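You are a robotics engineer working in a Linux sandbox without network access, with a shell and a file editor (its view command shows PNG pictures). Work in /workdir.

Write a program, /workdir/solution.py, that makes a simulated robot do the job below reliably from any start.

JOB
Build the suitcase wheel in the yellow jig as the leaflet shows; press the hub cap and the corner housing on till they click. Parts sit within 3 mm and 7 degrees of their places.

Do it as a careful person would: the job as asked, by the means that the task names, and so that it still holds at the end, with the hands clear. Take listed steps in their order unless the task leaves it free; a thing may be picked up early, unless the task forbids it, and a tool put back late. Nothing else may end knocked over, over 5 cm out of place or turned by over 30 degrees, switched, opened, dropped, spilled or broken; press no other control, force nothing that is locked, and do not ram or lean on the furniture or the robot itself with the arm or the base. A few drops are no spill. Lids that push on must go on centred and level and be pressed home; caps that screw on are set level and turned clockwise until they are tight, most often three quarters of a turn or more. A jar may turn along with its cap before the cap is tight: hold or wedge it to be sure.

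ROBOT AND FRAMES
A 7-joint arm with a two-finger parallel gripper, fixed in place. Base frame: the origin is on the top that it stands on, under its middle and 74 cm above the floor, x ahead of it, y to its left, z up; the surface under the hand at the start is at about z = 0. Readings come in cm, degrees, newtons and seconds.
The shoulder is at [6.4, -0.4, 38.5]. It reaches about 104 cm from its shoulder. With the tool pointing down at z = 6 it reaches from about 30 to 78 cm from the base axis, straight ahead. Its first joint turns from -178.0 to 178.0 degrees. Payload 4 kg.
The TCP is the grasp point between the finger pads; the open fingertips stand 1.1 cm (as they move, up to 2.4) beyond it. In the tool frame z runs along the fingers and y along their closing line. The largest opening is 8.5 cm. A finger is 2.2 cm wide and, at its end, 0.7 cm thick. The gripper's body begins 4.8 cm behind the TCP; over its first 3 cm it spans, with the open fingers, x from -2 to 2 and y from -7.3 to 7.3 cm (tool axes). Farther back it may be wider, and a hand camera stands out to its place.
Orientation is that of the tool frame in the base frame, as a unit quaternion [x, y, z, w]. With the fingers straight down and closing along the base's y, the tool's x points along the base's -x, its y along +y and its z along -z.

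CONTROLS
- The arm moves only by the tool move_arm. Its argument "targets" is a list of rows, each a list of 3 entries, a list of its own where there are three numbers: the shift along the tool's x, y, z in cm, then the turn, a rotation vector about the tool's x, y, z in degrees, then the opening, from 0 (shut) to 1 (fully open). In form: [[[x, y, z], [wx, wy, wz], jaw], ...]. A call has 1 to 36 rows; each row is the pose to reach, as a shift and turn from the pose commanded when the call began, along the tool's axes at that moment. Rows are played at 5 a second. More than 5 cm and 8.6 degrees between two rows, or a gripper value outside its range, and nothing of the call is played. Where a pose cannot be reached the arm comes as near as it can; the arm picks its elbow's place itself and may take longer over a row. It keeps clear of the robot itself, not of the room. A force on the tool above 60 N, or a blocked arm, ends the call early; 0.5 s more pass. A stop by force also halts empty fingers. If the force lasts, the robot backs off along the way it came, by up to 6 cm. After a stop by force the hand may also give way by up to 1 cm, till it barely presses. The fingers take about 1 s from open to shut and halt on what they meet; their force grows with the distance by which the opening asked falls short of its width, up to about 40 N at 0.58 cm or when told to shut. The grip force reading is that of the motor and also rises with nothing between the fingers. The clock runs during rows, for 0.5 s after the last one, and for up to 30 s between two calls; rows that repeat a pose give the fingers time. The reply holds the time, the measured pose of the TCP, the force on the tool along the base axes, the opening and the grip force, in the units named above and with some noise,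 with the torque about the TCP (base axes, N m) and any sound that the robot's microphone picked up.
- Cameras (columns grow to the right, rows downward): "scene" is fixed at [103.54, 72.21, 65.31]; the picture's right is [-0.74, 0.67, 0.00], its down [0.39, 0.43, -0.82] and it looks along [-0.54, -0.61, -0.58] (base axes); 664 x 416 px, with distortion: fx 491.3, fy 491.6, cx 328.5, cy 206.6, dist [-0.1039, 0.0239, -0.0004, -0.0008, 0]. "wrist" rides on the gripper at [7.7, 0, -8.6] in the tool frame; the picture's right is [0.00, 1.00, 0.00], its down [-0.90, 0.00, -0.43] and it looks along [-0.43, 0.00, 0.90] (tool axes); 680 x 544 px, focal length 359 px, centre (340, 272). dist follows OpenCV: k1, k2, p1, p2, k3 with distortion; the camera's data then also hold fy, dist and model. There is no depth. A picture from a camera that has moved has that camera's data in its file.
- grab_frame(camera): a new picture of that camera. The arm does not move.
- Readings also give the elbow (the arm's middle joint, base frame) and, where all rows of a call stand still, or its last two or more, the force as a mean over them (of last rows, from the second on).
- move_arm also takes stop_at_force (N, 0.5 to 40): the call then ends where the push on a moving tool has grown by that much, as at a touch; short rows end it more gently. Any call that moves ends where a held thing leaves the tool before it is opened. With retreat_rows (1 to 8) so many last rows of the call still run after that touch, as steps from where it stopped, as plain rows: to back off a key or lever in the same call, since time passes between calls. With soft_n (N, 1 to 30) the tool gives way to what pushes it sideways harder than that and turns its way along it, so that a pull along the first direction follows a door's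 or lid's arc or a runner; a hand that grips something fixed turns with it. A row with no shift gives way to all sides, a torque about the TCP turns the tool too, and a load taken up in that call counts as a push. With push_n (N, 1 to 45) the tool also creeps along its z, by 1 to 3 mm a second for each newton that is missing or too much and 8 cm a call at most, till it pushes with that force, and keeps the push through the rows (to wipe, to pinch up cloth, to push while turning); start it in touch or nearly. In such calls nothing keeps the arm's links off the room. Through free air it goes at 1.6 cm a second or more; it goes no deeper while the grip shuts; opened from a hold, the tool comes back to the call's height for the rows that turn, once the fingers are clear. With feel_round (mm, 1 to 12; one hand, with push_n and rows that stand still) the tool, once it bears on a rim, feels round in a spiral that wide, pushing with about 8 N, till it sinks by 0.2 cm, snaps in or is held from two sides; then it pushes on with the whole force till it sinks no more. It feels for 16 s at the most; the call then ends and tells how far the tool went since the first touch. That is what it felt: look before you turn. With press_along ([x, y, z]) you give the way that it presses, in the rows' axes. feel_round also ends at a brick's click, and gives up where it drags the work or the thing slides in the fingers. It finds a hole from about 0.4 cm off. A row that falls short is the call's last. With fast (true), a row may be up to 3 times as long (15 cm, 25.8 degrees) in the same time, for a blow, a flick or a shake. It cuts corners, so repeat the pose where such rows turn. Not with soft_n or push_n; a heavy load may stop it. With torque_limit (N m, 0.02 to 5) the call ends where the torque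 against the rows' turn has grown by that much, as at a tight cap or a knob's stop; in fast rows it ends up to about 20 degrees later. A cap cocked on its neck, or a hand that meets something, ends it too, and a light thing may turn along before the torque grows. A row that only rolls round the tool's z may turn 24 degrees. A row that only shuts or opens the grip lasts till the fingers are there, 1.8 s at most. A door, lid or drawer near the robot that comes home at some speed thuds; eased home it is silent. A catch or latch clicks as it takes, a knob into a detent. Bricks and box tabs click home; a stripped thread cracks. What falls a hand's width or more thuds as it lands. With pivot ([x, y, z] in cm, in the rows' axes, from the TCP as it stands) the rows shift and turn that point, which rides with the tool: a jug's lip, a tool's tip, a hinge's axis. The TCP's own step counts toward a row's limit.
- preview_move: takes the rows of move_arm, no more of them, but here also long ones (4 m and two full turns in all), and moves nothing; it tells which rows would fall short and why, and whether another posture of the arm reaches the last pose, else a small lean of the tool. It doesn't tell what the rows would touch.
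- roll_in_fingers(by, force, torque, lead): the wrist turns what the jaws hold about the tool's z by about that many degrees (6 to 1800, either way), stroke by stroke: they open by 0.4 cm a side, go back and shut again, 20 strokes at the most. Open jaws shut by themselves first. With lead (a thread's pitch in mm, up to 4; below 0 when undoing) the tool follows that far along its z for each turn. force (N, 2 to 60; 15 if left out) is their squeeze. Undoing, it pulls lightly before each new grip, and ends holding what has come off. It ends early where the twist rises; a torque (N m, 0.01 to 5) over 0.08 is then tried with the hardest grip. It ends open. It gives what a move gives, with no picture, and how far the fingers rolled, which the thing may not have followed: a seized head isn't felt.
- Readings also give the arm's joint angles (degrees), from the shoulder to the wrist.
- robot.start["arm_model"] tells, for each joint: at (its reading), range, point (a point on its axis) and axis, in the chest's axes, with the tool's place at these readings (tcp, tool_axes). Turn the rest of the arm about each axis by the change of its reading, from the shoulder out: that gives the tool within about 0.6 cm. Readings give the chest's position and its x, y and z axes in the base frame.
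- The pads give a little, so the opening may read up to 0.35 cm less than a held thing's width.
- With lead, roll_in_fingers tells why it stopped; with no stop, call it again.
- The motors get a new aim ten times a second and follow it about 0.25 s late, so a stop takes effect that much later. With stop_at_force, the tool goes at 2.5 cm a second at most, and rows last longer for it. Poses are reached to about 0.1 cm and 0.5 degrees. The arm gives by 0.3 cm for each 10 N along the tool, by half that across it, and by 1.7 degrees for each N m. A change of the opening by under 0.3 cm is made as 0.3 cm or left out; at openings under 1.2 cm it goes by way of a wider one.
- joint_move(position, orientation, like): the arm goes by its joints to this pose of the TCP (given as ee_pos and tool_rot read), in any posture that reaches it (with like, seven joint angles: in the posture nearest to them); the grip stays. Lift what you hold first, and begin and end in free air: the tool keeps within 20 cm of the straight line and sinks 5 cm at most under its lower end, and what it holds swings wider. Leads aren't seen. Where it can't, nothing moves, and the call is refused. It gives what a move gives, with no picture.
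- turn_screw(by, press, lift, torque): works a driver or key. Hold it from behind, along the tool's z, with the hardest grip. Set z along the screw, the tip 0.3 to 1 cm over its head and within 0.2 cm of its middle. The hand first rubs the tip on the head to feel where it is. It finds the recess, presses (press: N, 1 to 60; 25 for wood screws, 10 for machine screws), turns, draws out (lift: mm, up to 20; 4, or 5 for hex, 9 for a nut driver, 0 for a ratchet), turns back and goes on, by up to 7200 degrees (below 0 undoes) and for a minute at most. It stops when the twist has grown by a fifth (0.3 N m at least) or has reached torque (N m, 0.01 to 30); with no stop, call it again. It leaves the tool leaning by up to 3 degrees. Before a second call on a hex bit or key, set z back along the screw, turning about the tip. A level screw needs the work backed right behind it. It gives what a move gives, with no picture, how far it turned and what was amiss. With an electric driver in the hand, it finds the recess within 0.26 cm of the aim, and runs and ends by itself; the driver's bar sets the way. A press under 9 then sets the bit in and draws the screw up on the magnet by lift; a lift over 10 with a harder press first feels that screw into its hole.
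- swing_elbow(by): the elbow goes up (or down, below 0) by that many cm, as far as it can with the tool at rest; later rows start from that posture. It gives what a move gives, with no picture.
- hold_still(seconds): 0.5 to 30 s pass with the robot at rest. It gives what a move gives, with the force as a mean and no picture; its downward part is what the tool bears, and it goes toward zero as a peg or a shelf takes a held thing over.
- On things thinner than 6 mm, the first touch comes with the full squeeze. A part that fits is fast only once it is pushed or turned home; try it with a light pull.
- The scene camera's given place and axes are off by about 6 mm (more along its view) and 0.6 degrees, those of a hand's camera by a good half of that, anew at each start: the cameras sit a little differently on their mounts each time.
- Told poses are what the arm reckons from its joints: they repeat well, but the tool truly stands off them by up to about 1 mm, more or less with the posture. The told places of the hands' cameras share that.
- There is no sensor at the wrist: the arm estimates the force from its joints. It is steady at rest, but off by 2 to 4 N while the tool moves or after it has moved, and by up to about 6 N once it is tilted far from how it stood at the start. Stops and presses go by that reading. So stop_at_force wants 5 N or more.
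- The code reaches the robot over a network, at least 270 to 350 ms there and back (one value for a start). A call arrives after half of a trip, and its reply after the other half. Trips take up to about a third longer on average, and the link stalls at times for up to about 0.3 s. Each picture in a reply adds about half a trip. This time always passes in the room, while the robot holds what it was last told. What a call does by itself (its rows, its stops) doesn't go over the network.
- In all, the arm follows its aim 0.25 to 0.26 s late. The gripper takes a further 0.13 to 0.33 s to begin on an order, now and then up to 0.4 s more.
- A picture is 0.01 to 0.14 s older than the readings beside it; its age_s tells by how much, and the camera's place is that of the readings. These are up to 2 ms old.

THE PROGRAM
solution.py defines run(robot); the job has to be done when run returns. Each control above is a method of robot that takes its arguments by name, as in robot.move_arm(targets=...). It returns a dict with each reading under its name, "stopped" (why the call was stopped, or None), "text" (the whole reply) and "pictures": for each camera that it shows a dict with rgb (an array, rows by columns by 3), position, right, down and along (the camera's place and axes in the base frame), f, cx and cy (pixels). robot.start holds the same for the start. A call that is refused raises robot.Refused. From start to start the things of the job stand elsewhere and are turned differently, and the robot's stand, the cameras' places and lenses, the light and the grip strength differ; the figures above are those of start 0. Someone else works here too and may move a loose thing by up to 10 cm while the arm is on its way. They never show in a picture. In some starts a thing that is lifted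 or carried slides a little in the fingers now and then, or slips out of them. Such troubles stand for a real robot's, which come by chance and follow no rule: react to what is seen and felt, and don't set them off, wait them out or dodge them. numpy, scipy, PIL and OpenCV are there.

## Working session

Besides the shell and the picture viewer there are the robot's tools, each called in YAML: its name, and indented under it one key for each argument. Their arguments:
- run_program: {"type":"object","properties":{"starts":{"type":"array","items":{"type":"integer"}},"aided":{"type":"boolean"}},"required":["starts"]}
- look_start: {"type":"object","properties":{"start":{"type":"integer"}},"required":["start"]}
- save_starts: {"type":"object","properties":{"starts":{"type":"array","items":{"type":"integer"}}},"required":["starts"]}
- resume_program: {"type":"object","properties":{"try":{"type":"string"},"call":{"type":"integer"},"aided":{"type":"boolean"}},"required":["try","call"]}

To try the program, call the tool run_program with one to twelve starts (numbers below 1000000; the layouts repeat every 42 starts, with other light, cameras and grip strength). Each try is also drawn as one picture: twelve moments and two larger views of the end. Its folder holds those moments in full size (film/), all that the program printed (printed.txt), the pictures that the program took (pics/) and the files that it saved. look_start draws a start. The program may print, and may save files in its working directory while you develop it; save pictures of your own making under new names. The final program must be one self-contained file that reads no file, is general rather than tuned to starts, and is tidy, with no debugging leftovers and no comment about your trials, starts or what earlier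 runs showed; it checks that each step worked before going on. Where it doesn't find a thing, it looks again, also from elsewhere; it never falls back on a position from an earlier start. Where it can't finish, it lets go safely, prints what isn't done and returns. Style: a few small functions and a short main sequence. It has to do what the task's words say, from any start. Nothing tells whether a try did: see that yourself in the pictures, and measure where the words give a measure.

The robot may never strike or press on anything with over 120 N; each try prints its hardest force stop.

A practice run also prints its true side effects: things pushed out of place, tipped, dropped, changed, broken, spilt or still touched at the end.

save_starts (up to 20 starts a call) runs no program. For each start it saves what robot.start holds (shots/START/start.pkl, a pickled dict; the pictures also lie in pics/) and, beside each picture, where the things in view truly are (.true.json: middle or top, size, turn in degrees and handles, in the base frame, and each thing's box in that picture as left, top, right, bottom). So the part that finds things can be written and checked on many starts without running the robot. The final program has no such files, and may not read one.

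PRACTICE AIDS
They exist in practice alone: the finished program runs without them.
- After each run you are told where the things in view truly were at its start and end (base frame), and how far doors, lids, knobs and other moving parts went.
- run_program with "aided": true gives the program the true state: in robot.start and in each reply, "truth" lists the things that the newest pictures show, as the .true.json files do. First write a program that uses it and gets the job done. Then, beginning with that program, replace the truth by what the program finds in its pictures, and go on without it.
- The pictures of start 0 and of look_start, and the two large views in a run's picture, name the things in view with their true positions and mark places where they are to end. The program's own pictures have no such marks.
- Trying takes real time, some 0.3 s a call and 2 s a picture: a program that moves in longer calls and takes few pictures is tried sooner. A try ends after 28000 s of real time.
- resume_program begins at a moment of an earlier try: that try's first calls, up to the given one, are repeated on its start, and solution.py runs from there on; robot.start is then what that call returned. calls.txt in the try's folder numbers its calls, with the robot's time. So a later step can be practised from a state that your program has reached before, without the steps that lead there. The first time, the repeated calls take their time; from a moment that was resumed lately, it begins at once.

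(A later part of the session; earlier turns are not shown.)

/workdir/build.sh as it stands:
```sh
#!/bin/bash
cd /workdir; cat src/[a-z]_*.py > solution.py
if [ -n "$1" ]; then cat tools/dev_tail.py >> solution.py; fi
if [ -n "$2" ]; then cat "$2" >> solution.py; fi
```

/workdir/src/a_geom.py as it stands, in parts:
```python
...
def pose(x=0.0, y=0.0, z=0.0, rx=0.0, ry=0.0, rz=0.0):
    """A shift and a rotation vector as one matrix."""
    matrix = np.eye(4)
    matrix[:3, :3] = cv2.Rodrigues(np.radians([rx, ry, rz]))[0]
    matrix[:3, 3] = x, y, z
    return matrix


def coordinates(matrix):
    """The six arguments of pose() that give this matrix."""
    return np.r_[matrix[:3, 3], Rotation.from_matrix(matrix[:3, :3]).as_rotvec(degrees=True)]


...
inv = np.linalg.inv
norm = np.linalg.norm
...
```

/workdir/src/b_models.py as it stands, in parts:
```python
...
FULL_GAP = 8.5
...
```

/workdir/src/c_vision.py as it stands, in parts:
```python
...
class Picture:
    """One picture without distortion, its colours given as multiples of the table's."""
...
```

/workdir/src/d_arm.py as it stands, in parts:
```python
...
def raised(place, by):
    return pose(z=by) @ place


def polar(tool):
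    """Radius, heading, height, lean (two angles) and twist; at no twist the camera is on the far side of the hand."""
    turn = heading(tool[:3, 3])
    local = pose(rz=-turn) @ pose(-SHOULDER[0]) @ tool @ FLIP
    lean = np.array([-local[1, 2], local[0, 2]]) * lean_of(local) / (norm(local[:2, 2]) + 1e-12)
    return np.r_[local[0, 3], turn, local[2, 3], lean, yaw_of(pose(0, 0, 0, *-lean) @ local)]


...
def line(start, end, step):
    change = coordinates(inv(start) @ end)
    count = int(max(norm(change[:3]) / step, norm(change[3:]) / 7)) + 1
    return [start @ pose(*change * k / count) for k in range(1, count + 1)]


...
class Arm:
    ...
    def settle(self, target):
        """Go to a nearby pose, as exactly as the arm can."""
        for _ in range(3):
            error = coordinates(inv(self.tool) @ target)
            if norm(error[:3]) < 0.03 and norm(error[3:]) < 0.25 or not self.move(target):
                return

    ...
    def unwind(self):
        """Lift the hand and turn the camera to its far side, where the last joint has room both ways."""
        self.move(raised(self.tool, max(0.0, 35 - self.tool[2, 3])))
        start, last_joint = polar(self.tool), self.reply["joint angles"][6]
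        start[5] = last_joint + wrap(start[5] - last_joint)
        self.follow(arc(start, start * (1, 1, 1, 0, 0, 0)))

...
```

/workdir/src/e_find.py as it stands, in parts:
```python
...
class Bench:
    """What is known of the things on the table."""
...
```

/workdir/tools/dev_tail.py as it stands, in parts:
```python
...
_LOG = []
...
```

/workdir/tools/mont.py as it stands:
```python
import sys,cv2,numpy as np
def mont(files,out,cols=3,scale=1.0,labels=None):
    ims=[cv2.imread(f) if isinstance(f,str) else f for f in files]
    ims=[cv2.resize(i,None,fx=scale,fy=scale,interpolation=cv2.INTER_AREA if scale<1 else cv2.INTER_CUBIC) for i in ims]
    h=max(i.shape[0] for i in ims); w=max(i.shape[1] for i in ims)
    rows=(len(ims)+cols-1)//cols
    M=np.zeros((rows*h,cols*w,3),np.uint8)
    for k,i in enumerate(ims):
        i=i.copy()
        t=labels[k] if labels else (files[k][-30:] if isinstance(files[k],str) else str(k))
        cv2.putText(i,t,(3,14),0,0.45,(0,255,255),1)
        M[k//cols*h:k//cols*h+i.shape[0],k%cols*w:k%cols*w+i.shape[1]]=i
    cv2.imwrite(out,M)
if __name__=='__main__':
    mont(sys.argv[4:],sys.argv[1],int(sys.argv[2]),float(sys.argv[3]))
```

```bash
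cd /workdir && cat src/c_vision.py src/d_arm.py
```

```text
# ---------------------------------------------------------------- pictures


class Picture:
    """One picture without distortion, its colours given as multiples of the table's."""

    def __init__(self, data, table=None, mount=np.eye(4)):
        self.data = data
        self.focal = np.array([data["f"], data.get("fy", data["f"])])
        self.centre = np.array([data["cx"], data["cy"]]) - 0.5
        rgb = data["rgb"]
        if "dist" in data:
            lens = np.vstack([np.c_[np.diag(self.focal), self.centre], [0, 0, 1]])
            rgb = cv2.undistort(rgb, lens, np.asarray(data["dist"], float))
        self.table = table_colour(rgb) if table is None else table
        self.tones = (rgb / self.table).astype(np.float32)
        self.told = np.eye(4)
        self.told[:3, :3] = Rotation.from_matrix(np.c_[data["right"], data["down"], data["along"]]).as_matrix()
        self.told[:3, 3] = data["position"]
        self.tool = self.told @ inv(CAMERA_IN_TOOL)
        self.camera = self.told @ mount
        self.screens = []

    def project(self, points):
        """Pixels of points given in the camera's frame."""
        return points[..., :2] / np.maximum(points[..., 2:], 0.1) * self.focal + self.centre

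    def pixels(self, points):
        return self.project(apply(inv(self.camera), points))

    def shows(self, pixels, margin=3):
        return ((pixels > margin) & (pixels < np.array(self.tones.shape[1::-1]) - 1 - margin)).all(-1)

    def onto(self, pixels, height):
        """Where the rays through these pixels meet a level plane."""
        rays = np.c_[(pixels - self.centre) / self.focal, np.ones(len(pixels))] @ self.camera[:3, :3].T
        eye = self.camera[:3, 3]
        return (eye + rays * ((height - eye[2]) / np.minimum(rays[:, 2:], -0.05)))[:, :2]

    def cover(self, things, margin):
        """A mask of the pixels that these (shapes, place) pairs take up."""
        mask = np.zeros(self.tones.shape[:2], np.uint8)
        for shapes, place in things:
            for shape in shapes:
                points = apply(inv(self.camera) @ place, shape.skeleton)
                if (points[:, 2] > 0.5).any():
                    pixels = np.clip(self.project(points[points[:, 2] > 0.5]), -9000, 9000)
                    cv2.fillConvexPoly(mask, cv2.convexHull(pixels.astype(np.int32)), 1)
        return cv2.dilate(mask, np.ones((2 * margin + 1,) * 2, np.uint8)) > 0

    @cached_property
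    def slopes(self):
        """The products of the colour gradients, from which the contrast across any direction follows."""
        smooth = cv2.GaussianBlur(self.tones, (0, 0), 0.8)
        du, dv = (cv2.Sobel(smooth, -1, *order, scale=1 / 8) for order in ((1, 0), (0, 1)))
        return np.dstack([(du * du).sum(2), (du * dv).sum(2), (dv * dv).sum(2)])

    @cached_property
    def colours(self):
        red, green, blue = cv2.GaussianBlur(self.tones, (0, 0), 0.8).transpose(2, 0, 1)
        return {"yellow": (blue < 0.58 * red) & (green > 0.7 * red) & (red > 0.4),
                "red": (green < 0.7 * red) & (blue > 0.8 * green) & (red > 0.3),
                "blue": blue - red > 0.05 + 0.16 * red,
                "black": (np.maximum(red, blue) < 0.55) & (blue - red < 0.1) & (red - blue < 0.06),
                "grey": (green > 0.88 * red) & (blue > 0.85 * red) & (blue < 1.45 * red) & (red > 0.25),
                "steel": self.slopes[..., 0] + self.slopes[..., 2] > 0.025 ** 2}


def table_colour(rgb):
    """The table is the large, pale, warm surface."""
    pixels = rgb[::4, ::4].reshape(-1, 3).astype(float)
    pale = pixels[(pixels.min(1) > 0.62 * pixels.max(1)) & (pixels.sum(1) > 0.75 * np.percentile(pixels.sum(1), 90))]
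    return np.median(pale if len(pale) else pixels, 0) + 1e-3


def sample(image, pixels, how=cv2.INTER_LINEAR):
    pixels = pixels.astype(np.float32)
    return cv2.remap(image, pixels[..., 0], pixels[..., 1], how, borderMode=cv2.BORDER_REPLICATE)


def patches(picture, colour, within=True):
    """The outline of each connected patch of a colour."""
    mask = (picture.colours[colour] & within).astype(np.uint8)
    mask = cv2.morphologyEx(mask, cv2.MORPH_CLOSE, np.ones((3, 3), np.uint8))
    outlines, _ = cv2.findContours(mask, cv2.RETR_LIST, cv2.CHAIN_APPROX_NONE)
    return [outline[:, 0] for outline in outlines if cv2.contourArea(outline, oriented=True) < -12]


def footprint(picture, outline, height):
    """Centre, length, breadth and direction of a patch that lies at this height."""
    centre, (length, breadth), angle = cv2.minAreaRect(picture.onto(outline, height).astype(np.float32))
    return np.array(centre), max(length, breadth), min(length, breadth), angle + 90 * (length < breadth)


# ---------------------------------------------------------------- fitting shapes to the edges in pictures


def visible_edges(picture, shapes, view, spacing=3):
    """Edge points of shapes that stand at view in the camera's frame, with their pixels and normals in the picture."""
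    eye = inv(view)[:3, 3]
    step = spacing * norm(eye) / picture.focal[0]
    points, tangents = map(np.vstack, zip(*(shape.edges(eye, step) for shape in shapes)))
    seen = apply(view, points)
    pixels = picture.project(seen)
    keep = picture.shows(pixels) & (seen[:, 2] > 1) & ~hidden(shapes, points, eye)
    for others, place in picture.screens:
        if others is not shapes or not np.allclose(inv(picture.camera) @ place, view, atol=1.2):
            back = inv(place) @ picture.camera
            keep[keep] = ~hidden(others, apply(back, seen[keep]), back[:3, 3])
    along = picture.project(apply(view, points + 1e-3 * tangents))[keep] - pixels[keep]
    return points[keep], pixels[keep], along[:, ::-1] * (-1, 1) / (norm(along, axis=1)[:, None] + 1e-12)


def nearest_edges(picture, pixels, normals, reach):
    """How far along its normal each pixel has an edge, and how far that edge can be trusted."""
    if not len(pixels):
        return np.zeros(0), np.zeros(0)
    steps = np.arange(-reach - 3, reach + 3.01, 0.5)
    lines = pixels[:, None] + steps[:, None] * normals[:, None]
    sideways = normals[:, None, ::-1] * (-1, 1)
    profiles = sum(sample(picture.tones, lines + k * sideways, cv2.INTER_CUBIC) for k in (-1, 0, 1)) / 3
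    contrast = 2 * norm(gaussian_filter1d(profiles, 1.4, axis=1, order=1), axis=2)
    before, here, after, steps = contrast[:, :-2], contrast[:, 1:-1], contrast[:, 2:], steps[1:-1]
    merit = (here > before) * (here >= after) * (abs(steps) <= reach) * np.sqrt(here) * np.exp(-(steps / reach) ** 2)
    peak = np.arange(len(pixels)), merit.argmax(1)
    between = (after - before)[peak] / np.maximum((2 * here - before - after)[peak], 1e-9) / 4
    offsets = steps[peak[1]] + np.clip(between, -0.3, 0.3)
    trust = (merit[peak] > 0) * np.clip((here[peak] - 0.015) / 0.045, 0, 1) / (1 + (offsets / (0.3 * reach)) ** 2)
    return offsets, trust


def fit(sightings, spread, reaches=(4, 3, 2, 2)):
    """Solve for unknowns of the given spread; each sighting is (picture, shapes, unknowns -> pose in the camera).

    Returns the unknowns and the share of the edges that the pictures bear out."""
    spread = np.asarray(spread, float)
    scaled = np.zeros(len(spread))
    for reach in reaches:
        stiffness, pull, trusts = np.eye(len(spread)), -scaled, [np.zeros(5)]
        for picture, shapes, view in sightings:
            points, pixels, normals = visible_edges(picture, shapes, view(scaled * spread))
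            offsets, trust = nearest_edges(picture, pixels, normals, reach)
            nudged = [picture.project(apply(view((scaled + 1e-3 * unit) * spread), points)) for unit in np.eye(len(spread))]
            rates = ((np.array(nudged) - pixels) * normals).sum(2) / 1e-3
            stiffness, pull = stiffness + (rates * trust) @ rates.T, pull + rates @ (trust * offsets)
            trusts.append(trust)
        scaled = scaled + np.linalg.solve(stiffness, pull)
    return scaled * spread, np.concatenate(trusts).mean()


def refine(picture, shapes, guess, spread, pivot=np.eye(4), reaches=(3, 2, 2, 2)):
    """The pose near guess that fits best, and how well; spread counts in the frame pivot of the shapes."""
    start, back = guess @ pivot, inv(pivot)
    change, match = fit([(picture, shapes, lambda x: inv(picture.camera) @ start @ pose(*x) @ back)], spread, reaches)
    return start @ pose(*change) @ back, match


def best(fits):
    """Of these (pose, match) pairs, the one that matches best."""
    return max(fits, key=lambda pair: pair[1], default=(None, 0))


def search(picture, shapes, guesses, radius):
    """The best of these poses, each shifted across the line of sight by up to radius."""
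    top = -1, guesses[0]
    for guess in guesses:
        view = inv(picture.camera) @ guess
        _, pixels, normals = visible_edges(picture, shapes, view, spacing=5)
        if len(pixels) < 8:
            continue
        per_pixel = view[2, 3] / picture.focal[0]
        span = np.arange(-radius / per_pixel, radius / per_pixel + 0.1, 1.5)
        shifts = np.dstack(np.meshgrid(span, span)).reshape(-1, 2)
        uu, uv, vv = sample(picture.slopes, pixels + shifts[:, None], cv2.INTER_NEAREST).transpose(2, 0, 1)
        nu, nv = normals.T
        across, along = uu * nu * nu + 2 * uv * nu * nv + vv * nv * nv, uu + vv
        scores = (np.tanh(np.sqrt(abs(across)) / 0.08) * (across / (along + 1e-4)) ** 2).sum(1) / (len(pixels) + 8)
        if scores.max() > top[0]:
            top = scores.max(), picture.camera @ pose(*shifts[scores.argmax()] * per_pixel) @ view
    return top[1]


def at_height(picture, place, height):
    """The pose moved along the line of sight to this height."""
    moved = place.copy()
    moved[:3, 3] = *picture.onto(picture.pixels(place[None, :3, 3]), height)[0], height
    return moved


# ---------------------------------------------------------------- the arm

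SHOULDER, UPPER_ARM, FOREARM, HAND = np.array([6.0, 0, 38.5]), 42.1, 31.4, 31.0
FLIP = pose(rx=180)


class Trouble(Exception):
    """A step did not work."""


def heading(point):
    return np.degrees(np.arctan2(point[1], point[0] - SHOULDER[0]))


def raised(place, by):
    return pose(z=by) @ place


def polar(tool):
    """Radius, heading, height, lean (two angles) and twist; at no twist the camera is on the far side of the hand."""
    turn = heading(tool[:3, 3])
    local = pose(rz=-turn) @ pose(-SHOULDER[0]) @ tool @ FLIP
    lean = np.array([-local[1, 2], local[0, 2]]) * lean_of(local) / (norm(local[:2, 2]) + 1e-12)
    return np.r_[local[0, 3], turn, local[2, 3], lean, yaw_of(pose(0, 0, 0, *-lean) @ local)]


def from_polar(radius, turn, height, lean_x, lean_y, twist):
    return pose(SHOULDER[0], rz=turn) @ pose(radius, 0, height, lean_x, lean_y) @ pose(rz=twist) @ FLIP


def arc(start, end, step=4.0):
    """Poses from one set of polar coordinates to another, round the robot's base."""
    change = abs(end - start)
    length = norm([change[0], change[2], np.radians(change[1]) * max(start[0], end[0])])
    count = int(max(length / step, (change[1] + change[5] + norm(change[3:5])) / 7)) + 1
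    return [from_polar(*between) for between in np.linspace(start, end, count + 1)[1:]]


def line(start, end, step):
    change = coordinates(inv(start) @ end)
    count = int(max(norm(change[:3]) / step, norm(change[3:]) / 7)) + 1
    return [start @ pose(*change * k / count) for k in range(1, count + 1)]


def reachable(tool):
    """Whether the arm takes this pose with its elbow up and some room at every joint."""
    wrist = tool[:3, 3] - HAND * tool[:3, 2] - SHOULDER
    span = norm(wrist)
    if not 26.5 < span < 71.3 or abs(polar(tool)[5]) > 140:
        return False
    slope = np.arcsin(wrist[2] / span) - np.arccos((FOREARM ** 2 + span ** 2 - UPPER_ARM ** 2) / (2 * FOREARM * span))
    forearm = np.r_[np.cos(slope) * wrist[:2] / norm(wrist[:2]), np.sin(slope)]
    return 12 < np.degrees(np.arccos(forearm @ tool[:3, 2])) < 110


def camera_pose(target, distance, twist=0.0, slant=0.0):
    """The tool pose from which the camera looks at target, slanting back toward the hand's side by slant."""
    tool = pose(*target, rz=heading(target) + twist) @ FLIP @ pose(ry=25.48 - slant)
    return tool @ pose(*-apply(CAMERA_IN_TOOL, (0, 0, distance)))


class Arm:
    def __init__(self, robot):
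        self.robot, self.jaw, self.mount, self.table = robot, 1.0, np.eye(4), None
        self.bias = Picture(robot.start["pictures"]["wrist"]).tool[:3, 3] - robot.start["ee_pos"]
        self.read(robot.start)

    def read(self, reply):
        self.reply, self.gap, self.force = reply, reply["finger_gap"], np.array(reply["contact_force"])
        self.tool = pose(*reply["ee_pos"] + self.bias, *Rotation.from_quat(reply["tool_rot"]).as_rotvec(degrees=True))

    def follow(self, path, **options):
        """Go through these poses; False if something stopped the arm."""
        start = self.tool
        for first in range(0, len(path), 24):
            rows = [coordinates(inv(start) @ place) for place in path[first:first + 24]]
            targets = [[row[:3].tolist(), row[3:].tolist(), self.jaw] for row in rows]
            self.read(self.robot.move_arm(targets=targets, **options))
            if self.reply["stopped"]:
                return False
            start = path[first + len(rows) - 1]
        return True

    def move(self, target, step=3.0, **options):
        return self.follow(line(self.tool, target, step) + [target], **options)

    def settle(self, target):
        """Go to a nearby pose, as exactly as the arm can."""
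        for _ in range(3):
            error = coordinates(inv(self.tool) @ target)
            if norm(error[:3]) < 0.03 and norm(error[3:]) < 0.25 or not self.move(target):
                return

    def open(self, gap):
        self.jaw = float(np.clip(gap / FULL_GAP, 0, 1))
        self.follow([self.tool] * 2)

    def unwind(self):
        """Lift the hand and turn the camera to its far side, where the last joint has room both ways."""
        self.move(raised(self.tool, max(0.0, 35 - self.tool[2, 3])))
        start, last_joint = polar(self.tool), self.reply["joint angles"][6]
        start[5] = last_joint + wrap(start[5] - last_joint)
        self.follow(arc(start, start * (1, 1, 1, 0, 0, 0)))

    def look(self):
        data = self.robot.grab_frame(camera="wrist")["pictures"]["wrist"]
        picture = Picture(data, self.table, self.mount)
        picture.screens = [(fingers(self.gap), picture.tool)]
        self.tool = picture.tool
        return picture
```

```bash
cd /workdir && cat src/e_find.py src/f_plan.py
```

```text
# ---------------------------------------------------------------- finding the things


def find_mount(picture, gap):
    """How the camera truly sits on the hand, told by the finger pads in its picture, and how well they match."""
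    guesses = [picture.told @ pose(z=depth) @ inv(CAMERA_IN_TOOL) for depth in np.arange(-1.3, 1.4, 0.2)]
    hand, match = best(refine(picture, pads(gap), search(picture, pads(gap), [guess], 0.9), [0.3] * 3 + [0.4] * 3)
                       for guess in guesses)
    return inv(hand @ CAMERA_IN_TOOL) @ picture.told, match


def jig_guesses(picture):
    """Both ways that the jig may lie in the patch of yellow that is most like its plate."""
    prints = [footprint(picture, outline, PLATE_TOP) for outline in patches(picture, "yellow")]
    prints = [(abs(length - 20) + abs(breadth - 11.5), centre, angle) for centre, length, breadth, angle in prints]
    misfit, centre, angle = min(prints, key=lambda entry: entry[0], default=(99, None, None))
    return [pose(*centre, rz=angle + turn) @ pose(-3.75) for turn in (0, 180)] if misfit < 7 else []


def find_jig(picture):
    return best(refine(picture, JIG, search(picture, JIG, [guess], 1.5), (1, 1, 1, 0.5, 0.5, 3), reaches=(9, 6, 4, 3, 2))
                for guess in jig_guesses(picture))


def find_leaflet(picture, jig):
    """The place of the leaflet's face, found by the colours of its print among the places behind the jig."""
    tones = cv2.GaussianBlur(picture.tones, (0, 0), 1.5)
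    points = np.array([(u, 0, v) for spots in LEAFLET_PRINT.values() for u, v in spots])
    colours = np.array([colour for colour, spots in LEAFLET_PRINT.items() for _ in spots])
    shifts = np.dstack(np.meshgrid(np.arange(-20, 24, 0.5), np.arange(10, 32, 0.5), 0)).reshape(-1, 3) @ jig[:3, :3].T
    fits = []
    for turn in range(-20, 21, 2):
        face = jig @ pose(rz=turn) @ pose(rx=-LEAFLET_LEAN)
        pixels = picture.pixels(apply(face, points) + shifts[:, None])
        likeness = np.maximum(1 - 2 * norm(sample(tones, pixels) - colours, axis=2), 0)
        matches = np.where(picture.shows(pixels), likeness, 0.3).mean(1)
        fits.append((pose(*shifts[matches.argmax()]) @ face, matches.max()))
    return best(fits)


def centred(picture, points, place, outline):
    """The pose shifted along the table so that these points of a part come to lie where the outline is."""
    for _ in range(2):
        boxes = picture.pixels(apply(place, points)), outline
        have, want = picture.onto(np.array([(box.min(0) + box.max(0)) / 2 for box in boxes]), place[2, 3])
        place = pose(*want - have) @ place
    return place


def share(mask, picture, place, points):
    """How many of these points of a thing fall on the mask."""
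    pixels = picture.pixels(apply(place, points))
    return (picture.shows(pixels) * sample(mask.astype(np.uint8), pixels[None], cv2.INTER_NEAREST)).mean()


def marked(picture, part, place):
    """How much of the part's mark has the right colour."""
    colour, radius, height = part.mark
    return share(picture.colours[colour], picture, place, np.c_[radius * circle(16), [height] * 16])


def sight(picture, part, level, free):
    """The places in the free part of the picture where this part lies, each with how well it matches."""
    colour, least, greatest = part.patch
    points, found = skeleton(part.shapes), []
    for outline in patches(picture, colour, free):
        centre, length, _, _ = footprint(picture, outline, level + part.rest + part.mark[2])
        if not least < length < greatest or not 12 < norm(centre - SHOULDER[:2]) < 100:
            continue
        guesses = [centred(picture, points, pose(*centre, level + part.rest, rz=turn), outline)
                   for turn in range(0, 360, 10 if part.grip else 360)]
        place = at_height(picture, search(picture, part.shapes, guesses, max(0.7, length / 4)), level + part.rest)
        place, match = refine(picture, part.shapes, place, (0.3, 0.3, 0.2, 0, 0, 5 * bool(part.grip)), reaches=(4, 3, 2, 2))
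        explained = picture.cover([(part.shapes, place)], 5)[outline[:, 1], outline[:, 0]].mean()
        found.append((place, match * explained * marked(picture, part, place) * share(free, picture, place, points) ** 2))
    return [pair for pair in found if pair[1] > 0.33]


class Bench:
    """What is known of the things on the table."""

    def __init__(self, jig, leaflet):
        self.jig, self.leaflet, self.board = jig, leaflet, []
        self.loose = {part: [] for part in (HOUSING, RED_WHEEL, CAP, LOWER_BEARING, FORK, GREY_WHEEL, PIN)}
        self.mounted = []

    def fixed(self):
        stack = [(part.shapes, self.jig @ pose(*part.seat)) for part in self.mounted]
        return [(JIG, self.jig), (LEAFLET, self.leaflet), (ROBOT_BASE, np.eye(4)), *stack]

    def obstacles(self, but=None):
        """Points all over the things on the table, without the one that lies at but."""
        loose = [(part.shapes, place) for part, found in self.loose.items() for place, _ in found
                 if but is None or norm((place - but)[:2, 3]) > 1]
        return np.vstack([apply(place, skeleton(shapes)) for shapes, place in self.fixed() + self.board + loose])

    def places(self, part):
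        return next(found for kind, found in self.loose.items() if kind.shapes is part.shapes)

    def notice(self, picture):
        """Bring the places of the loose parts up to date with a picture."""
        free = ~picture.cover(self.fixed() + picture.screens, 4)
        for part, known in self.loose.items():
            if sum(done.shapes is part.shapes for done in self.mounted) == sum(step.shapes is part.shapes for step in STEPS):
                continue
            seen = sight(picture, part, self.jig[2, 3], free)
            unseen = [(place, match) for place, match in known if share(free, picture, place, skeleton(part.shapes)) < 0.99
                      and all(norm((place - other)[:2, 3]) > 1.5 for other, _ in seen)]
            known[:] = sorted(seen + unseen, key=lambda pair: -pair[1])
            if part is FORK and seen:
                self.board = [(BOARD, raised(known[0][0], -FORK.rest))]
            free &= ~picture.cover([(part.shapes, place) for place, _ in seen] + self.board * (part is FORK), 4)


# ---------------------------------------------------------------- planning


def clearance(tool, gap, obstacles):
    """How near the hand comes to any of these points."""
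    points = apply(inv(tool), obstacles[norm(obstacles - tool[:3, 3], axis=1) < 36])
    near = points[norm(points, axis=1) < 14]
    gaps = [shape.distance(near) for shape in fingers(gap)] + [shape.distance(points) for shape in WRIST]
    return np.concatenate(gaps + [[9]]).min()


def roomiest(options, gap, obstacles, room):
    """Of these (cost, tool pose, choice) options, the cheapest choice that the hand can come down to with room to spare."""
    top = np.inf, None
    for cost, tool, choice in sorted(options, key=lambda option: option[0]):
        if cost < top[0] and reachable(tool) and reachable(raised(tool, 11)):
            least = min(clearance(raised(tool, lift), gap, obstacles) for lift in (0, 1.5, 3.5, 6, 9))
            cost += 10 * max(0, room - least) + 20 * max(0, 0.2 - least)
            if least > -0.1 and cost < top[0]:
                top = cost, choice
    if top[1] is None:
        raise Trouble("the hand has no room to get there")
    return top[1]


def grip_pose(part, turn, tilt):
    """The tool in the part's frame, with the lowest corner of the pads at the foot of the part's band."""
    x, y, direction = part.grip or (0, 0, 0)
    low, high = part.band
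    slope = np.tan(np.radians(abs(tilt))) + 1e-6
    corner = max(0.3, min(1.1 * np.hypot(1, slope) - (high - low) * slope, 0.4 * (high - low) / slope))
    side = 1 if tilt >= 0 else -1
    return (pose(x, y, low, rz=direction + turn) @ pose(-side * corner) @ FLIP @ pose(ry=tilt)
            @ pose(side * 1.1, 0, -fingertip(part.width)))


def opening(part):
    return max(part.width + 1.6, 2.6)


def plan_grip(bench, part, place):
    """The tool pose in the part's frame from which to take it."""
    options = []
    for turn in range(0, 360, 180 if part.grip else 10):
        for tilt in (0, 5, 10, 15, 20, 25, 30, 35, 40, 45, -5, -10, -15, -20, -25):
            grip = grip_pose(part, turn, tilt)
            cost = abs(tilt) / 5 + (polar(place @ grip)[5] / 50) ** 2
            options.append((cost, place @ grip, grip))
    return roomiest(options, opening(part), bench.obstacles(but=place), 1.0)


def plan_seat(bench, part, held):
    """The part's pose in the jig; a round part is turned so that the fingers fit in beside it."""
    options = []
    for turn in [0] if part.grip else range(0, 360, 5):
        seat = pose(*part.seat, rz=turn)
        across = abs(wrap(2 * yaw_of(seat @ inv(held)))) / 2
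        tool = bench.jig @ seat @ inv(held)
        options.append((across / 10 + (polar(tool)[5] / 70) ** 2, tool, seat))
    surroundings = [(JIG[4:], bench.jig), (LEAFLET, bench.leaflet), (ROBOT_BASE, np.eye(4))]
    points = np.vstack([apply(place, skeleton(shapes)) for shapes, place in surroundings])
    return roomiest(options, part.width + 0.6, points[points[:, 2] > bench.jig[2, 3] + 1.8], 0.3)


def travel(arm, bench, target):
    """Go up, across and down to a pose, high enough to pass over everything."""
    obstacles = np.vstack([apply(bench.leaflet, skeleton(LEAFLET)), skeleton(ROBOT_BASE)])
    for height in (14.5, 20, 26, 33):
        up, over = (raised(place, max(0.0, height - place[2, 3])) for place in (arm.tool, target))
        across = arc(polar(up), polar(over))
        if min(clearance(place, arm.gap, obstacles) for place in across[:-1] or across) > 1.5:
            break
    if not arm.follow(line(arm.tool, up, 3) + across + line(over, target, 3) + [target]):
        raise Trouble(f"the arm was stopped on its way ({arm.reply['stopped']})")
```

```bash
cd /workdir && cat src/g_work.py src/z_main.py tools/dev_tail.py tools/load.py
```

```text
# ---------------------------------------------------------------- looking round


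def look_at(arm, target, distance, slant):
    arm.follow(arc(polar(arm.tool), polar(camera_pose(target, distance, 0, slant))))
    return arm.look()


def scene_picture(arm):
    return Picture(arm.robot.grab_frame(camera="scene")["pictures"]["scene"])


def find_bench(arm):
    """Find the jig and the leaflet, and on the way learn how the camera sits on the hand."""
    scenes = [Picture(arm.robot.start["pictures"]["scene"]), scene_picture(arm)]
    spots = [apply(guess, (3.75, 0, 0)) for scene in scenes for guess in jig_guesses(scene)[:1]]
    spots += [apply(pose(SHOULDER[0], rz=turn), (50, 0, 0)) for turn in (15, 45, -15, -45, 75, -75)]
    mounts = [find_mount(Picture(arm.robot.start["pictures"]["wrist"]), arm.robot.start["finger_gap"])]
    for spot in spots:
        picture = look_at(arm, spot, 46, 8)
        arm.table, picture.screens = picture.table, []
        mounts.append(find_mount(Picture(picture.data), arm.gap))
        arm.mount = best(mounts)[0]
        picture.camera = picture.told @ arm.mount
        jig, match = find_jig(picture)
        if match > 0.5:
            leaflet, _ = best(find_leaflet(view, jig) for view in [*scenes, picture])
            return Bench(jig, leaflet)
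    raise Trouble("the jig was not found")


def locate(arm, bench, part):
    """Where the part lies; the table is looked over until it turns up."""
    views = [(turn, radius, slant) for turn in (0, 20, -20) for radius, slant in ((40, 8), (64, 0), (19, 24))]
    for turn, radius, slant in views:
        if bench.places(part):
            break
        spot = apply(pose(SHOULDER[0], rz=heading(bench.jig[:3, 3]) + turn), (radius, 0, 0))
        travel(arm, bench, camera_pose(spot, 46, 0, slant))
        bench.notice(arm.look())
    if not bench.places(part):
        raise Trouble("it was not found")
    return bench.places(part)[0][0]


# ---------------------------------------------------------------- taking a part


def measure(picture, part, place, slack):
    """The true pose of a part that stands upright near place."""
    guess = search(picture, part.shapes, [place], slack)
    return refine(picture, part.shapes, guess, (0.3, 0.3, 0.3, 0.4, 0.4, 3 * bool(part.grip)), reaches=(4, 3, 2, 2, 2))


def track(arm, picture, part, held):
    """The part's pose in the hand, measured anew."""
    picture.screens = [(pads(arm.gap), picture.tool)]
    guess = search(picture, part.shapes, [picture.tool @ held], 0.5)
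    pivot = inv(held) @ pose(z=fingertip(arm.gap) - 0.3)
    place, match = refine(picture, part.shapes, guess, (0.1, 0.1, 0.1, 0.5, 1.5, 0.5), pivot, reaches=(4, 3, 2, 2, 2))
    return inv(picture.tool) @ place, match


def take(arm, bench, part):
    """Pick the part up and return its pose in the hand."""
    for _ in range(6):
        place = locate(arm, bench, part)
        grip = plan_grip(bench, part, place)
        arm.open(opening(part))
        travel(arm, bench, raised(place @ grip, 11 - (place @ grip)[2, 3]))
        picture = arm.look()
        bench.notice(picture)
        if not any(norm((seen - place)[:2, 3]) < 1 for seen, _ in bench.places(part)):
            continue
        place, _ = measure(picture, part, place, 1)
        grip = plan_grip(bench, part, place)
        arm.settle(raised(place @ grip, 11 - (place @ grip)[2, 3]))
        if not arm.move(raised(place @ grip, 0.5), step=0.5, stop_at_force=8):
            continue
        place, match = measure(arm.look(), part, place, 0.4)
        if match < 0.4:
            continue
        arm.settle(raised(place @ grip, 0.3))
        arm.move(place @ grip, step=0.15, stop_at_force=6)
        arm.open(0)
        held, match = track(arm, arm.look(), part, inv(grip))
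        if abs(arm.gap - part.width + 0.1) < 0.4 and match > 0.35:
            bench.places(part)[:] = [pair for pair in bench.places(part) if norm((pair[0] - place)[:2, 3]) > 1]
            arm.move(raised(arm.tool, 2), step=0.5)
            return held
        arm.open(opening(part))
    raise Trouble("it could not be picked up")


# ---------------------------------------------------------------- mounting a part


def sight_jig(bench, picture, carried):
    stack = bench.fixed()[3:]
    picture.screens = picture.screens + carried + stack
    jig, match = refine(picture, JIG, bench.jig, (0.2, 0.2, 0.2, 0.3, 0.3, 0.3), reaches=(7, 5, 3, 2, 2))
    if match > 0.4:
        bench.jig = jig


def line_up(arm, bench, part, held, seat, offsets):
    """Bring the held part to each offset from its seat in turn, looking at both before every move."""
    for offset in offsets:
        picture = arm.look()
        held, match = track(arm, picture, part, held)
        picture.screens = [(fingers(arm.gap), picture.tool)]
        sight_jig(bench, picture, [(part.shapes, picture.tool @ held)])
        arm.settle(bench.jig @ pose(*offset) @ seat @ inv(held))
    return held


def offset_of(bench, part, place):
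    return (inv(bench.jig) @ place)[:3, 3] - part.seat


def lower(arm, bench, part, held):
    """Thread the part onto the pin, or stand the pin in its pocket, and let go."""
    seat = plan_seat(bench, part, held)
    entry = 0.25 if part is PIN else PIN_TIP - part.seat[2] - skeleton(part.shapes[:1])[:, 2].min()
    travel(arm, bench, bench.jig @ pose(z=max(entry + 2, 5.5)) @ seat @ inv(held))
    held = line_up(arm, bench, part, held, seat, [(0, 0, entry + 0.8), (0, 0, entry + 0.4)])
    arm.move(bench.jig @ pose(z=-0.6) @ seat @ inv(held), step=0.2, stop_at_force=8)
    _log("ENDED AT", part.name, offset_of(bench, part, arm.tool @ held), "entry", entry)
    picture = arm.look()
    now, match = track(arm, picture, part, held)
    _log("SEEN AT", offset_of(bench, part, arm.tool @ now))
    if offset_of(bench, part, arm.tool @ held)[2] > entry - 0.5 * (part is not PIN) and part is not CAP:
        raise Trouble("blocked")
    arm.open(part.width + 0.9)
    arm.move(raised(arm.tool, 7), step=1.5)
    picture = arm.look()
    sight_jig(bench, picture, [(part.shapes, bench.jig @ seat)])
    picture.screens = [(fingers(arm.gap), picture.tool)]
    place, match = measure(picture, part, bench.jig @ seat, 0.8)
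    _log("RESTS AT", offset_of(bench, part, place), round(match, 2))
    bench.mounted.append(part)


def run(robot):
    arm = Arm(robot)
    arm.unwind()
    bench = find_bench(arm)
    for part in STEPS[:7]:
        lower(arm, bench, part, take(arm, bench, part))


# ======================= development harness (not part of the final program)
import pickle as _pickle, traceback as _tb
np.set_printoptions(precision=2, suppress=True, linewidth=200)
_LOG = []
_STATE = dict(n=0, pic=0, truth=None, live=True, ov=[])


def _log(*a):
    _LOG.append(" ".join(str(x) for x in a))


def _pack(reply):
    r = dict(reply)
    if r.get("pictures"):
        r["pictures"] = {c: {**p, "rgb": cv2.imencode(".png", p["rgb"], [cv2.IMWRITE_PNG_COMPRESSION, 1])[1]} for c, p in r["pictures"].items()}
    return r


class _Recorder:
    def __init__(self, robot):
        self._robot, self.start, self.Refused = robot, robot.start, robot.Refused
        self.calls = [("start", {}, _pack(robot.start))]

    def __getattr__(self, name):
        def call(**kw):
            try:
                r = getattr(self._robot, name)(**kw)
            except self.Refused as e:
                _log("REFUSED", name, e); self.calls.append((name, kw, str(e))); raise
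            _STATE["n"] += 1
            if _STATE["live"]:
                self.calls.append((name, kw, _pack(r)))
            if name == "grab_frame":
                _STATE["pic"] += 1; _STATE["truth"] = r.get("truth")
                _log(f"#{_STATE['n']} picture {_STATE['pic']} {kw['camera']}")
            elif "ee_pos" in r:
                extra = [l for l in r["text"].split("\n") if l.split(":")[0] not in ("clock", "ee_pos", "tool_rot", "contact_force", "mean force", "torque", "finger_gap", "gripper_force", "joint angles", "elbow", "joints allow a turn about the tool's z of", "chest position", "chest axes")]
                opts = {k: v for k, v in kw.items() if k != "targets"}
                _log(f"#{_STATE['n']} {name[:4]} n={len(kw.get('targets', []))} t={r['clock']} p={r['ee_pos']} F={r['contact_force']} gap={r['finger_gap']} el={r['elbow'][2]:.0f} q7={r['joint angles'][6]:.0f}", opts or "", " | ".join(extra)[:300])
            return r
        return call


def overlay(picture,things,zoom=None,size=600,base=None):
    """things: list of (shapes, place). zoom: None or (centre pixel, half size)"""
    img=np.clip(picture.tones*np.array([190,185,170]),0,255).astype(np.uint8)[...,::-1].copy()
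    pts=[]
    for shapes,place in things:
        _,px,_=visible_edges(picture,shapes,inv(picture.camera)@place,spacing=3)
        pts.append(px)
    if zoom is None: c=np.array([340,272]); h=340; 
    elif zoom=='auto':
        a=pts[0] if len(pts[0]) else np.array([[340.,272]])
        c=(a.min(0)+a.max(0))/2; h=max(25,(a.max(0)-a.min(0)).max()*0.75)
    else: c,h=np.array(zoom[0]),zoom[1]
    k=size/(2*h)
    M=np.array([[k,0,size/2-k*c[0]],[0,k,size/2-k*c[1]]])
    out=cv2.warpAffine(img,M,(size,size),flags=cv2.INTER_CUBIC)
    cols=[(0,255,0),(255,0,255),(255,255,0),(0,128,255)]
    for i,px in enumerate(pts):
        for p in px@M[:,:2].T+M[:,2]:
            cv2.circle(out,(int(p[0]*16),int(p[1]*16)),12,cols[i%4],-1,cv2.LINE_AA,4)
    return out


def _wrap(name, after):
    inner = globals()[name]

    def outer(*a, **k):
        r = inner(*a, **k)
        after(r, *a, **k)
        return r
    globals()[name] = outer


def _tile(picture, things, text, zoom="auto"):
    img = overlay(picture, things, zoom, 320)
    cv2.putText(img, f"{_STATE['pic']} {text}", (3, 14), 0, 0.45, (0, 255, 255), 1)
    _STATE["ov"].append(img)


def _m(r, picture, part, place, slack):
    _log("   measure", part.name, r[0][:3, 3], "d", r[0][:3, 3] - place[:3, 3], "tilt", r[0][:2, 2] * 57.3, "m %.2f" % r[1])
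    _tile(picture, [(part.shapes, r[0])], "meas %.2f" % r[1])


def _t(r, arm, picture, part, held):
    _log("   track", part.name, r[0][:3, 3], "d", coordinates(r[0] @ inv(held))[3:], r[0][:3, 3] - held[:3, 3], "m %.2f" % r[1])
    _tile(picture, [(part.shapes, picture.tool @ r[0])], "track %.2f" % r[1])


def _j(r, bench, picture, carried):
    _log("   jig", bench.jig[:3, 3], "yaw %.2f" % yaw_of(bench.jig), bench.jig[:2, 2] * 57.3, "m %.2f" % refine(picture, JIG, bench.jig, [1e-3] * 6, reaches=(2,))[1])
    _tile(picture, [(JIG, bench.jig)], "jig", ((340, 300), 230))


def _g(r, bench, part, place):
    _log("   grip", part.name, "at", place[:3, 3], "polar", polar(place @ r))


_wrap("measure", _m); _wrap("track", _t); _wrap("sight_jig", _j); _wrap("plan_grip", _g)
_wrap("plan_seat", lambda r, bench, part, held: _log("   seat", "tool yaw in jig %.0f" % yaw_of(r @ inv(held)), polar(bench.jig @ r @ inv(held))))
_notice = Bench.notice


def _n(self, picture):
    _notice(self, picture)
    _log("   notice", "; ".join(f"{k.name.split()[-1]}{p[:2, 3].round(1)}{m:.2f}" for k, v in self.loose.items() for p, m in v))


Bench.notice = _n
_run = run


def run(robot):
    rec = _Recorder(robot)
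    try:
        _run(rec)
    except Exception:
        _log(_tb.format_exc()); print(_tb.format_exc()[-1500:])
    finally:
        if _STATE["live"]:
            open("log.txt", "w").write("\n".join(_LOG) + "\n")
            _pickle.dump(rec.calls, open("calls.pkl", "wb"))
            ov = _STATE["ov"]
            for k in range(0, len(ov), 20):
                page = (ov[k:k + 20] + [np.zeros_like(ov[0])] * 20)[:min(20, (len(ov) - k + 4) // 5 * 5)]
                cv2.imwrite(f"ov{k // 20}.jpg", np.vstack([np.hstack(page[i:i + 5]) for i in range(0, len(page), 5)]))
import glob,pickle,json,time,sys
sys.path.insert(0,'/workdir/tools')
for _f in sorted(glob.glob('/workdir/src/[a-z]_*.py')): exec(compile(open(_f).read(),_f,'exec'))
from mont import mont
np.set_printoptions(precision=2,suppress=True,linewidth=200)
exec(open('/workdir/tools/draw.py').read())
def load_calls(folder):
    calls=pickle.load(open(folder+'/calls.pkl','rb'))
    for _,_,r in calls:
        if isinstance(r,dict) and r.get('pictures'):
            for p in r['pictures'].values(): p['rgb']=cv2.imdecode(p['rgb'],1)
    return calls
```

View /workdir/start0/pics/000_scene.png

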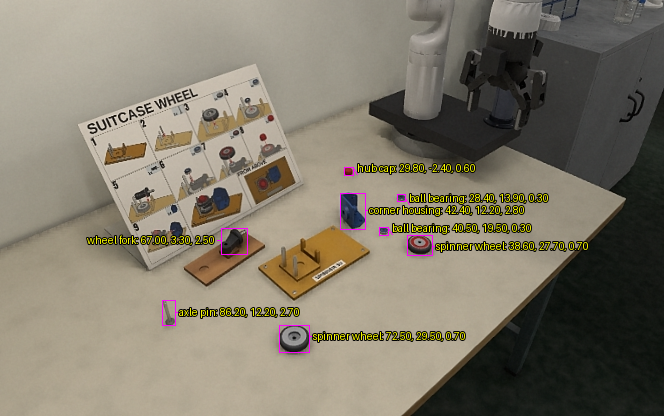

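```bash
cd /workdir && ls runs runs/009_start1 runs/009_start1/film && cat runs/009_start1/log.txt | cut -c1-260
```

```text
runs:
002_start1
004_start1
005_start1
006_start1
006_start11
006_start14
006_start4
006_start9
007_start0
007_start11
007_start12
007_start14
007_start2
007_start22
007_start25
007_start28
007_start4
007_start6
007_start7
007_start9
008_start0
008_start28
008_start6
008_start7
009_start1
010_start0
010_start1
010_start14

runs/009_start1:
calls.pkl
calls.txt
film
film.png
log.txt
ov0.jpg
pics
printed.txt
solution.py

runs/009_start1/film:
00_0s.png
01_7s.png
02_7s.png
03_7s.png
04_15s.png
05_22s.png
06_22s.png
07_30s.png
08_37s.png
09_44s.png
10_44s.png
11_44s.png
#1 move n=2 t=1.1 p=[44.87, 10.09, 37.12] F=[0.0, 0.0, -0.1] gap=8.53 el=78 q7=150  
#2 move n=24 t=6.8 p=[44.86, 10.05, 37.16] F=[-0.5, 0.7, -0.7] gap=8.53 el=79 q7=-3  
#3 picture 1 scene
#4 move n=5 t=10.7 p=[53.66, 23.19, 34.94] F=[-0.3, -1.5, -1.1] gap=8.53 el=78 q7=-8  
#5 picture 2 wrist
#6 move n=6 t=14.8 p=[44.19, 16.72, 35.03] F=[-1.6, -0.4, -1.4] gap=8.53 el=80 q7=-4  
#7 picture 3 wrist
   notice housing[29.8 13.5]0.72; wheel[34.9 31.6]0.72; cap[50.9 35.4]0.65; bearing[46.1 34.3]0.65; fork[59.7  9.2]0.57; wheel[73.1 16.1]0.78; pin[62.9 30. ]0.47
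   grip axle pin at [62.91 30.02  0.07] polar [64.34 27.82  5.44 -0.   -0.    2.18]
#8 move n=2 t=18.9 p=[44.13, 16.85, 35.04] F=[-2.0, -0.2, -0.7] gap=2.6 el=80 q7=-4  
#9 move n=12 t=22.2 p=[62.91, 29.88, 10.92] F=[-2.6, 0.7, -0.4] gap=2.6 el=58 q7=-4  
#10 picture 4 wrist
   notice housing[29.8 13.5]0.72; wheel[34.9 31.6]0.72; cap[50.9 35.4]0.65; bearing[46.1 34.3]0.65; fork[59.7  9.2]0.57; wheel[73.1 16.1]0.78; pin[63. 30.]0.42
   measure axle pin [62.96 29.97 -0.04] d [ 0.05 -0.05 -0.11] tilt [ 0.27 -0.  ] m 0.73
   grip axle pin at [62.96 29.97 -0.04] polar [64.38 27.74  5.33  0.13  0.23  2.26]
#11 move n=2 t=24.4 p=[62.99, 29.93, 10.99] F=[-2.2, 0.9, -0.9] gap=2.6 el=57 q7=-5  
#12 move n=2 t=25.7 p=[63.01, 29.87, 11.07] F=[-1.7, -0.1, -1.5] gap=2.6 el=58 q7=-4  
#13 move n=2 t=26.9 p=[62.93, 29.92, 10.99] F=[-0.9, -0.7, -1.5] gap=2.6 el=57 q7=-4  
#14 move n=12 t=30.2 p=[63.01, 29.86, 5.84] F=[-0.7, -0.7, 1.2] gap=2.6 el=54 q7=-5 {'stop_at_force': 8} 
#15 picture 5 wrist
   measure axle pin [62.96 29.96 -0.08] d [ 0.   -0.01 -0.04] tilt [ 0.21 -0.01] m 0.68
#16 move n=2 t=32.3 p=[63.03, 29.99, 5.55] F=[-0.9, 0.3, 1.1] gap=2.6 el=54 q7=-4  
#17 move n=2 t=33.6 p=[62.96, 29.86, 5.61] F=[-0.5, -1.9, -0.9] gap=2.6 el=54 q7=-4  
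#18 move n=2 t=34.8 p=[63.0, 29.81, 5.62] F=[-0.2, 0.1, -0.5] gap=2.6 el=54 q7=-4  
#19 move n=4 t=36.5 p=[62.99, 29.91, 5.29] F=[-0.4, 0.9, 0.1] gap=2.6 el=54 q7=-5 {'stop_at_force': 6} 
#20 move n=2 t=38.6 p=[62.99, 29.91, 5.3] F=[-0.3, 0.8, 0.1] gap=0.6 el=54 q7=-5  
#21 picture 6 wrist
   track axle pin [ 0.02 -0.    5.39] d [ 0.01  0.27 -0.  ] [ 0.02 -0.    0.02] m 0.56
#22 move n=6 t=41.4 p=[63.0, 29.91, 7.3] F=[-1.3, 0.5, -1.8] gap=0.6 el=55 q7=-4  
   seat tool yaw in jig 180 [ 54.44  23.79   6.67   0.02   0.06 -23.75]
#23 move n=10 t=43.5 p=[57.68, 23.82, 14.5] F=[0.5, 0.8, -1.3] gap=0.0 el=65 q7=-23  stopped in row 7: the held thing left the tool; the commanded pose is now the measured one
Traceback (most recent call last):
  File "solution.py", line 994, in run
    _run(rec)
    ~~~~^^^^^
  File "solution.py", line 874, in run
    lower(arm, bench, part, take(arm, bench, part))
    ~~~~~^^^^^^^^^^^^^^^^^^^^^^^^^^^^^^^^^^^^^^^^^^
  File "solution.py", line 850, in lower
    travel(arm, bench, bench.jig @ pose(z=max(entry + 2, 5.5)) @ seat @ inv(held))
    ~~~~~~^^^^^^^^^^^^^^^^^^^^^^^^^^^^^^^^^^^^^^^^^^^^^^^^^^^^^^^^^^^^^^^^^^^^^^^^
  File "solution.py", line 723, in travel
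    raise Trouble(f"the arm was stopped on its way ({arm.reply['stopped']})")
<run_path>.Trouble: the arm was stopped on its way (stopped in row 7: the held thing left the tool; the commanded pose is now the measured one)
```

```bash
cd /workdir && tail -n 40 solution.py; cat runs/010_start0/printed.txt | head -60 | cut -c1-200
```

```text
Bench.notice = _n
_run = run


def run(robot):
    rec = _Recorder(robot)
    try:
        _run(rec)
    except Exception:
        _log(_tb.format_exc()); print(_tb.format_exc()[-1500:])
    finally:
        if _STATE["live"]:
            open("log.txt", "w").write("\n".join(_LOG) + "\n")
            _pickle.dump(rec.calls, open("calls.pkl", "wb"))
            ov = _STATE["ov"]
            for k in range(0, len(ov), 20):
                page = (ov[k:k + 20] + [np.zeros_like(ov[0])] * 20)[:min(20, (len(ov) - k + 4) // 5 * 5)]
                cv2.imwrite(f"ov{k // 20}.jpg", np.vstack([np.hstack(page[i:i + 5]) for i in range(0, len(page), 5)]))

def _run(robot):
    arm = Arm(robot)
    arm.unwind()
    T = pose(56, 20, 14, rz=0) @ FLIP
    arm.follow(arc(polar(arm.tool), polar(raised(T, 4))))
    arm.move(T)
    def seq(name, steps, hold=1):
        T0 = arm.tool; total = np.zeros(3); out = []
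        for s in steps:
            s = np.atleast_2d(np.array(s, float))
            arm.read(robot.move_arm(targets=[[list(x), [0, 0, 0], 1.0] for x in s] + [[list(s[-1]), [0, 0, 0], 1.0]] * hold))
            total += s[-1]
            out.append(np.round(((inv(T0) @ arm.tool)[:3, 3] - total) * 100).astype(int).tolist())
        _log("RES", name, " ".join(f"{a},{b},{c}" for a, b, c in out))
    seq("x", [(0.04, 0, 0)] * 5 + [(-0.04, 0, 0)] * 6 + [(0.04, 0, 0)] * 3)
    seq("y", [(0, 0.04, 0)] * 5 + [(0, -0.04, 0)] * 6 + [(0, 0.04, 0)] * 3)
    seq("down", [(0, 0, 0.5)] * 3 + [(0.06, 0, .5), (-0.06, 0, .5), (0, 0.06, .5), (0, -0.06, .5), (0, .06, .5), (0, 0, .5), (0, 0, .5)])
    seq("bob", [[(0, 0, -1), (0, 0, -1), (0, 0, -.5), (0, 0, 0)]] * 4 + [[(x, y, -1), (x, y, -1), (x, y, -.5), (x, y, 0)] for x, y in ((.06, 0), (-.06, 0), (0, .06), (0, -.06), (0, .06))])
    seq("wait", [(0, 0, -2), (0, 0, 0), (0, 0, 0), (0, 1, 0), (0, 0, 0), (0, 0, 0), (1, 0, 0), (0, 0, 0), (0, 0, 0)], 0)
```

```bash
cd /workdir && grep -h RES runs/010_start*/log.txt
```

```text
RES x -5,-2,0 6,1,2 2,0,1 -2,0,1 -6,0,1 -2,0,1 2,0,1 6,0,1 -6,-1,0 -2,1,1 3,0,1 -1,0,1 -5,0,1 6,-1,2
RES y -4,-2,-1 -5,-5,2 -10,0,1 -2,2,1 -3,-3,1 -3,1,1 -3,5,1 -8,2,0 -4,-3,1 -3,1,1 -9,0,2 0,6,0 -1,0,0 -1,-3,0
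RES down -5,1,4 -3,-3,4 -9,1,4 -10,-1,-2 -5,5,1 -6,-1,3 -3,7,2 -9,1,0 -3,-2,0 -6,-5,-1
RES bob 0,3,5 0,6,2 -2,6,0 -4,6,1 3,4,7 0,11,-1 -3,6,3 -3,4,5 -3,4,5
RES wait 8,0,-5 7,1,-5 7,1,-4 3,-3,-4 2,-3,-3 2,-3,-4 8,7,0 6,5,-1 6,5,-1
RES x -4,-1,-3 4,-3,0 0,-3,-1 -4,-3,-1 1,-2,-1 5,-2,-2 0,-1,-4 4,-1,-2 -2,-1,-2 2,0,-1 6,-1,-1 2,0,-1 -2,-1,-1 3,-1,-1
RES y 0,-4,-1 0,-8,-1 2,-2,0 2,-7,0 2,-11,0 2,-7,0 2,-3,0 0,-11,0 0,-5,0 0,-1,1 0,-9,1 0,-12,1 -1,-3,1 -1,-7,1
RES down -4,10,-2 -5,-4,-4 -2,7,1 -7,4,3 3,5,2 -3,1,1 0,4,-5 -5,2,1 -1,-2,-2 -8,-2,0
RES bob 5,4,-4 7,3,-3 3,4,-3 0,6,0 6,2,-3 6,5,6 2,7,-6 10,3,4 7,5,-4
RES wait -6,0,-1 -6,-1,2 -5,-1,1 0,-3,2 -1,-2,3 -1,-2,3 2,-3,3 -1,-3,2 -1,-3,3
RES x -5,0,2 -4,-6,1 -8,-6,0 -4,-2,1 -8,-3,0 -4,-3,0 0,-3,0 -3,-7,1 -5,-1,1 -2,-1,2 -6,-10,0 0,2,0 -5,1,-1 -9,1,-1
RES y 0,-4,0 7,-3,3 7,-7,2 0,-3,1 8,-1,1 1,-5,3 7,-4,3 7,0,1 7,4,1 4,-6,4 5,-2,3 4,-6,3 5,-10,3 6,-1,2
RES down -2,-2,2 3,-5,-3 -1,-1,3 -5,-2,5 1,-3,1 -2,-7,0 -3,1,0 1,-7,1 -4,-2,-2 -5,-5,3
RES bob -1,4,-2 1,-1,0 1,-1,-6 4,5,-3 3,3,-1 1,5,-7 9,2,-8 4,-1,-10 1,2,2
RES wait 2,0,-5 4,1,-2 5,1,-3 7,-3,-2 7,-2,-2 7,-2,-2 -1,0,0 -1,-5,-3 -2,-4,-2
```

```bash
cd /workdir && python - <<'E'
import re
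s=open('src/d_arm.py').read()
a=s.index("class Arm:"); b=s.index("    def unwind(self):")
s=s[:a]+'''class Arm:
    """The robot, with the pose that it was last told (aim) and the one that it has reached (tool)."""

    def __init__(self, robot):
        self.robot, self.jaw, self.mount, self.table = robot, 1.0, np.eye(4), None
        self.bias = Picture(robot.start["pictures"]["wrist"]).tool[:3, 3] - robot.start["ee_pos"]
        self.read(robot.start)
        self.aim = self.tool

    def read(self, reply):
        self.reply, self.gap, self.force = reply, reply["finger_gap"], np.array(reply["contact_force"])
        self.tool = pose(*reply["ee_pos"] + self.bias, *Rotation.from_quat(reply["tool_rot"]).as_rotvec(degrees=True))

    def follow(self, path, **options):
        """Go through these poses; False if something stopped the arm."""
        for first in range(0, len(path), 30):
            rows = [coordinates(inv(self.aim) @ place) for place in path[first:first + 30]]
            targets = [[row[:3].tolist(), row[3:].tolist(), self.jaw] for row in rows]
            self.read(self.robot.move_arm(targets=targets, **options))
            reset = self.reply["stopped"] or "commanded pose is now" in self.reply["text"]
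            self.aim = self.tool if reset else path[first + len(rows) - 1]
            if self.reply["stopped"]:
                return False
        return True

    def move(self, target, step=3.0, **options):
        return self.follow(line(self.aim, target, step) + [target], **options)

    def open(self, gap):
        self.jaw = float(np.clip(gap / FULL_GAP, 0, 1))
        self.follow([self.aim] * 2)

'''+s[b:]
open('src/d_arm.py','w').write(s)
s=open('src/g_work.py').read()
s=s.replace("arm.settle(","arm.move(").replace("polar(arm.tool)","polar(arm.aim)").replace("raised(arm.tool,","raised(arm.aim,")
open('src/g_work.py','w').write(s)
s=open('src/f_plan.py').read()
s=s.replace("(arm.tool, target)","(arm.aim, target)").replace("line(arm.tool, up","line(arm.aim, up")
open('src/f_plan.py','w').write(s)
s=open('tools/dev_tail.py').read()
s=s.replace('''_notice = Bench.notice''','''_follow = Arm.follow


def _f(self, path, **options):
    r = _follow(self, path, **options)
    e = coordinates(inv(path[-1]) @ self.tool)
    _LOG[-1] += f" err={((self.tool - path[-1])[:3, 3] * 100).round().astype(int).tolist()} {norm(e[3:]):.1f}"
    return r


Arm.follow = _f
_notice = Bench.notice''')
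open('tools/dev_tail.py','w').write(s)
E
./build.sh dev
```

```text
(no output)
```

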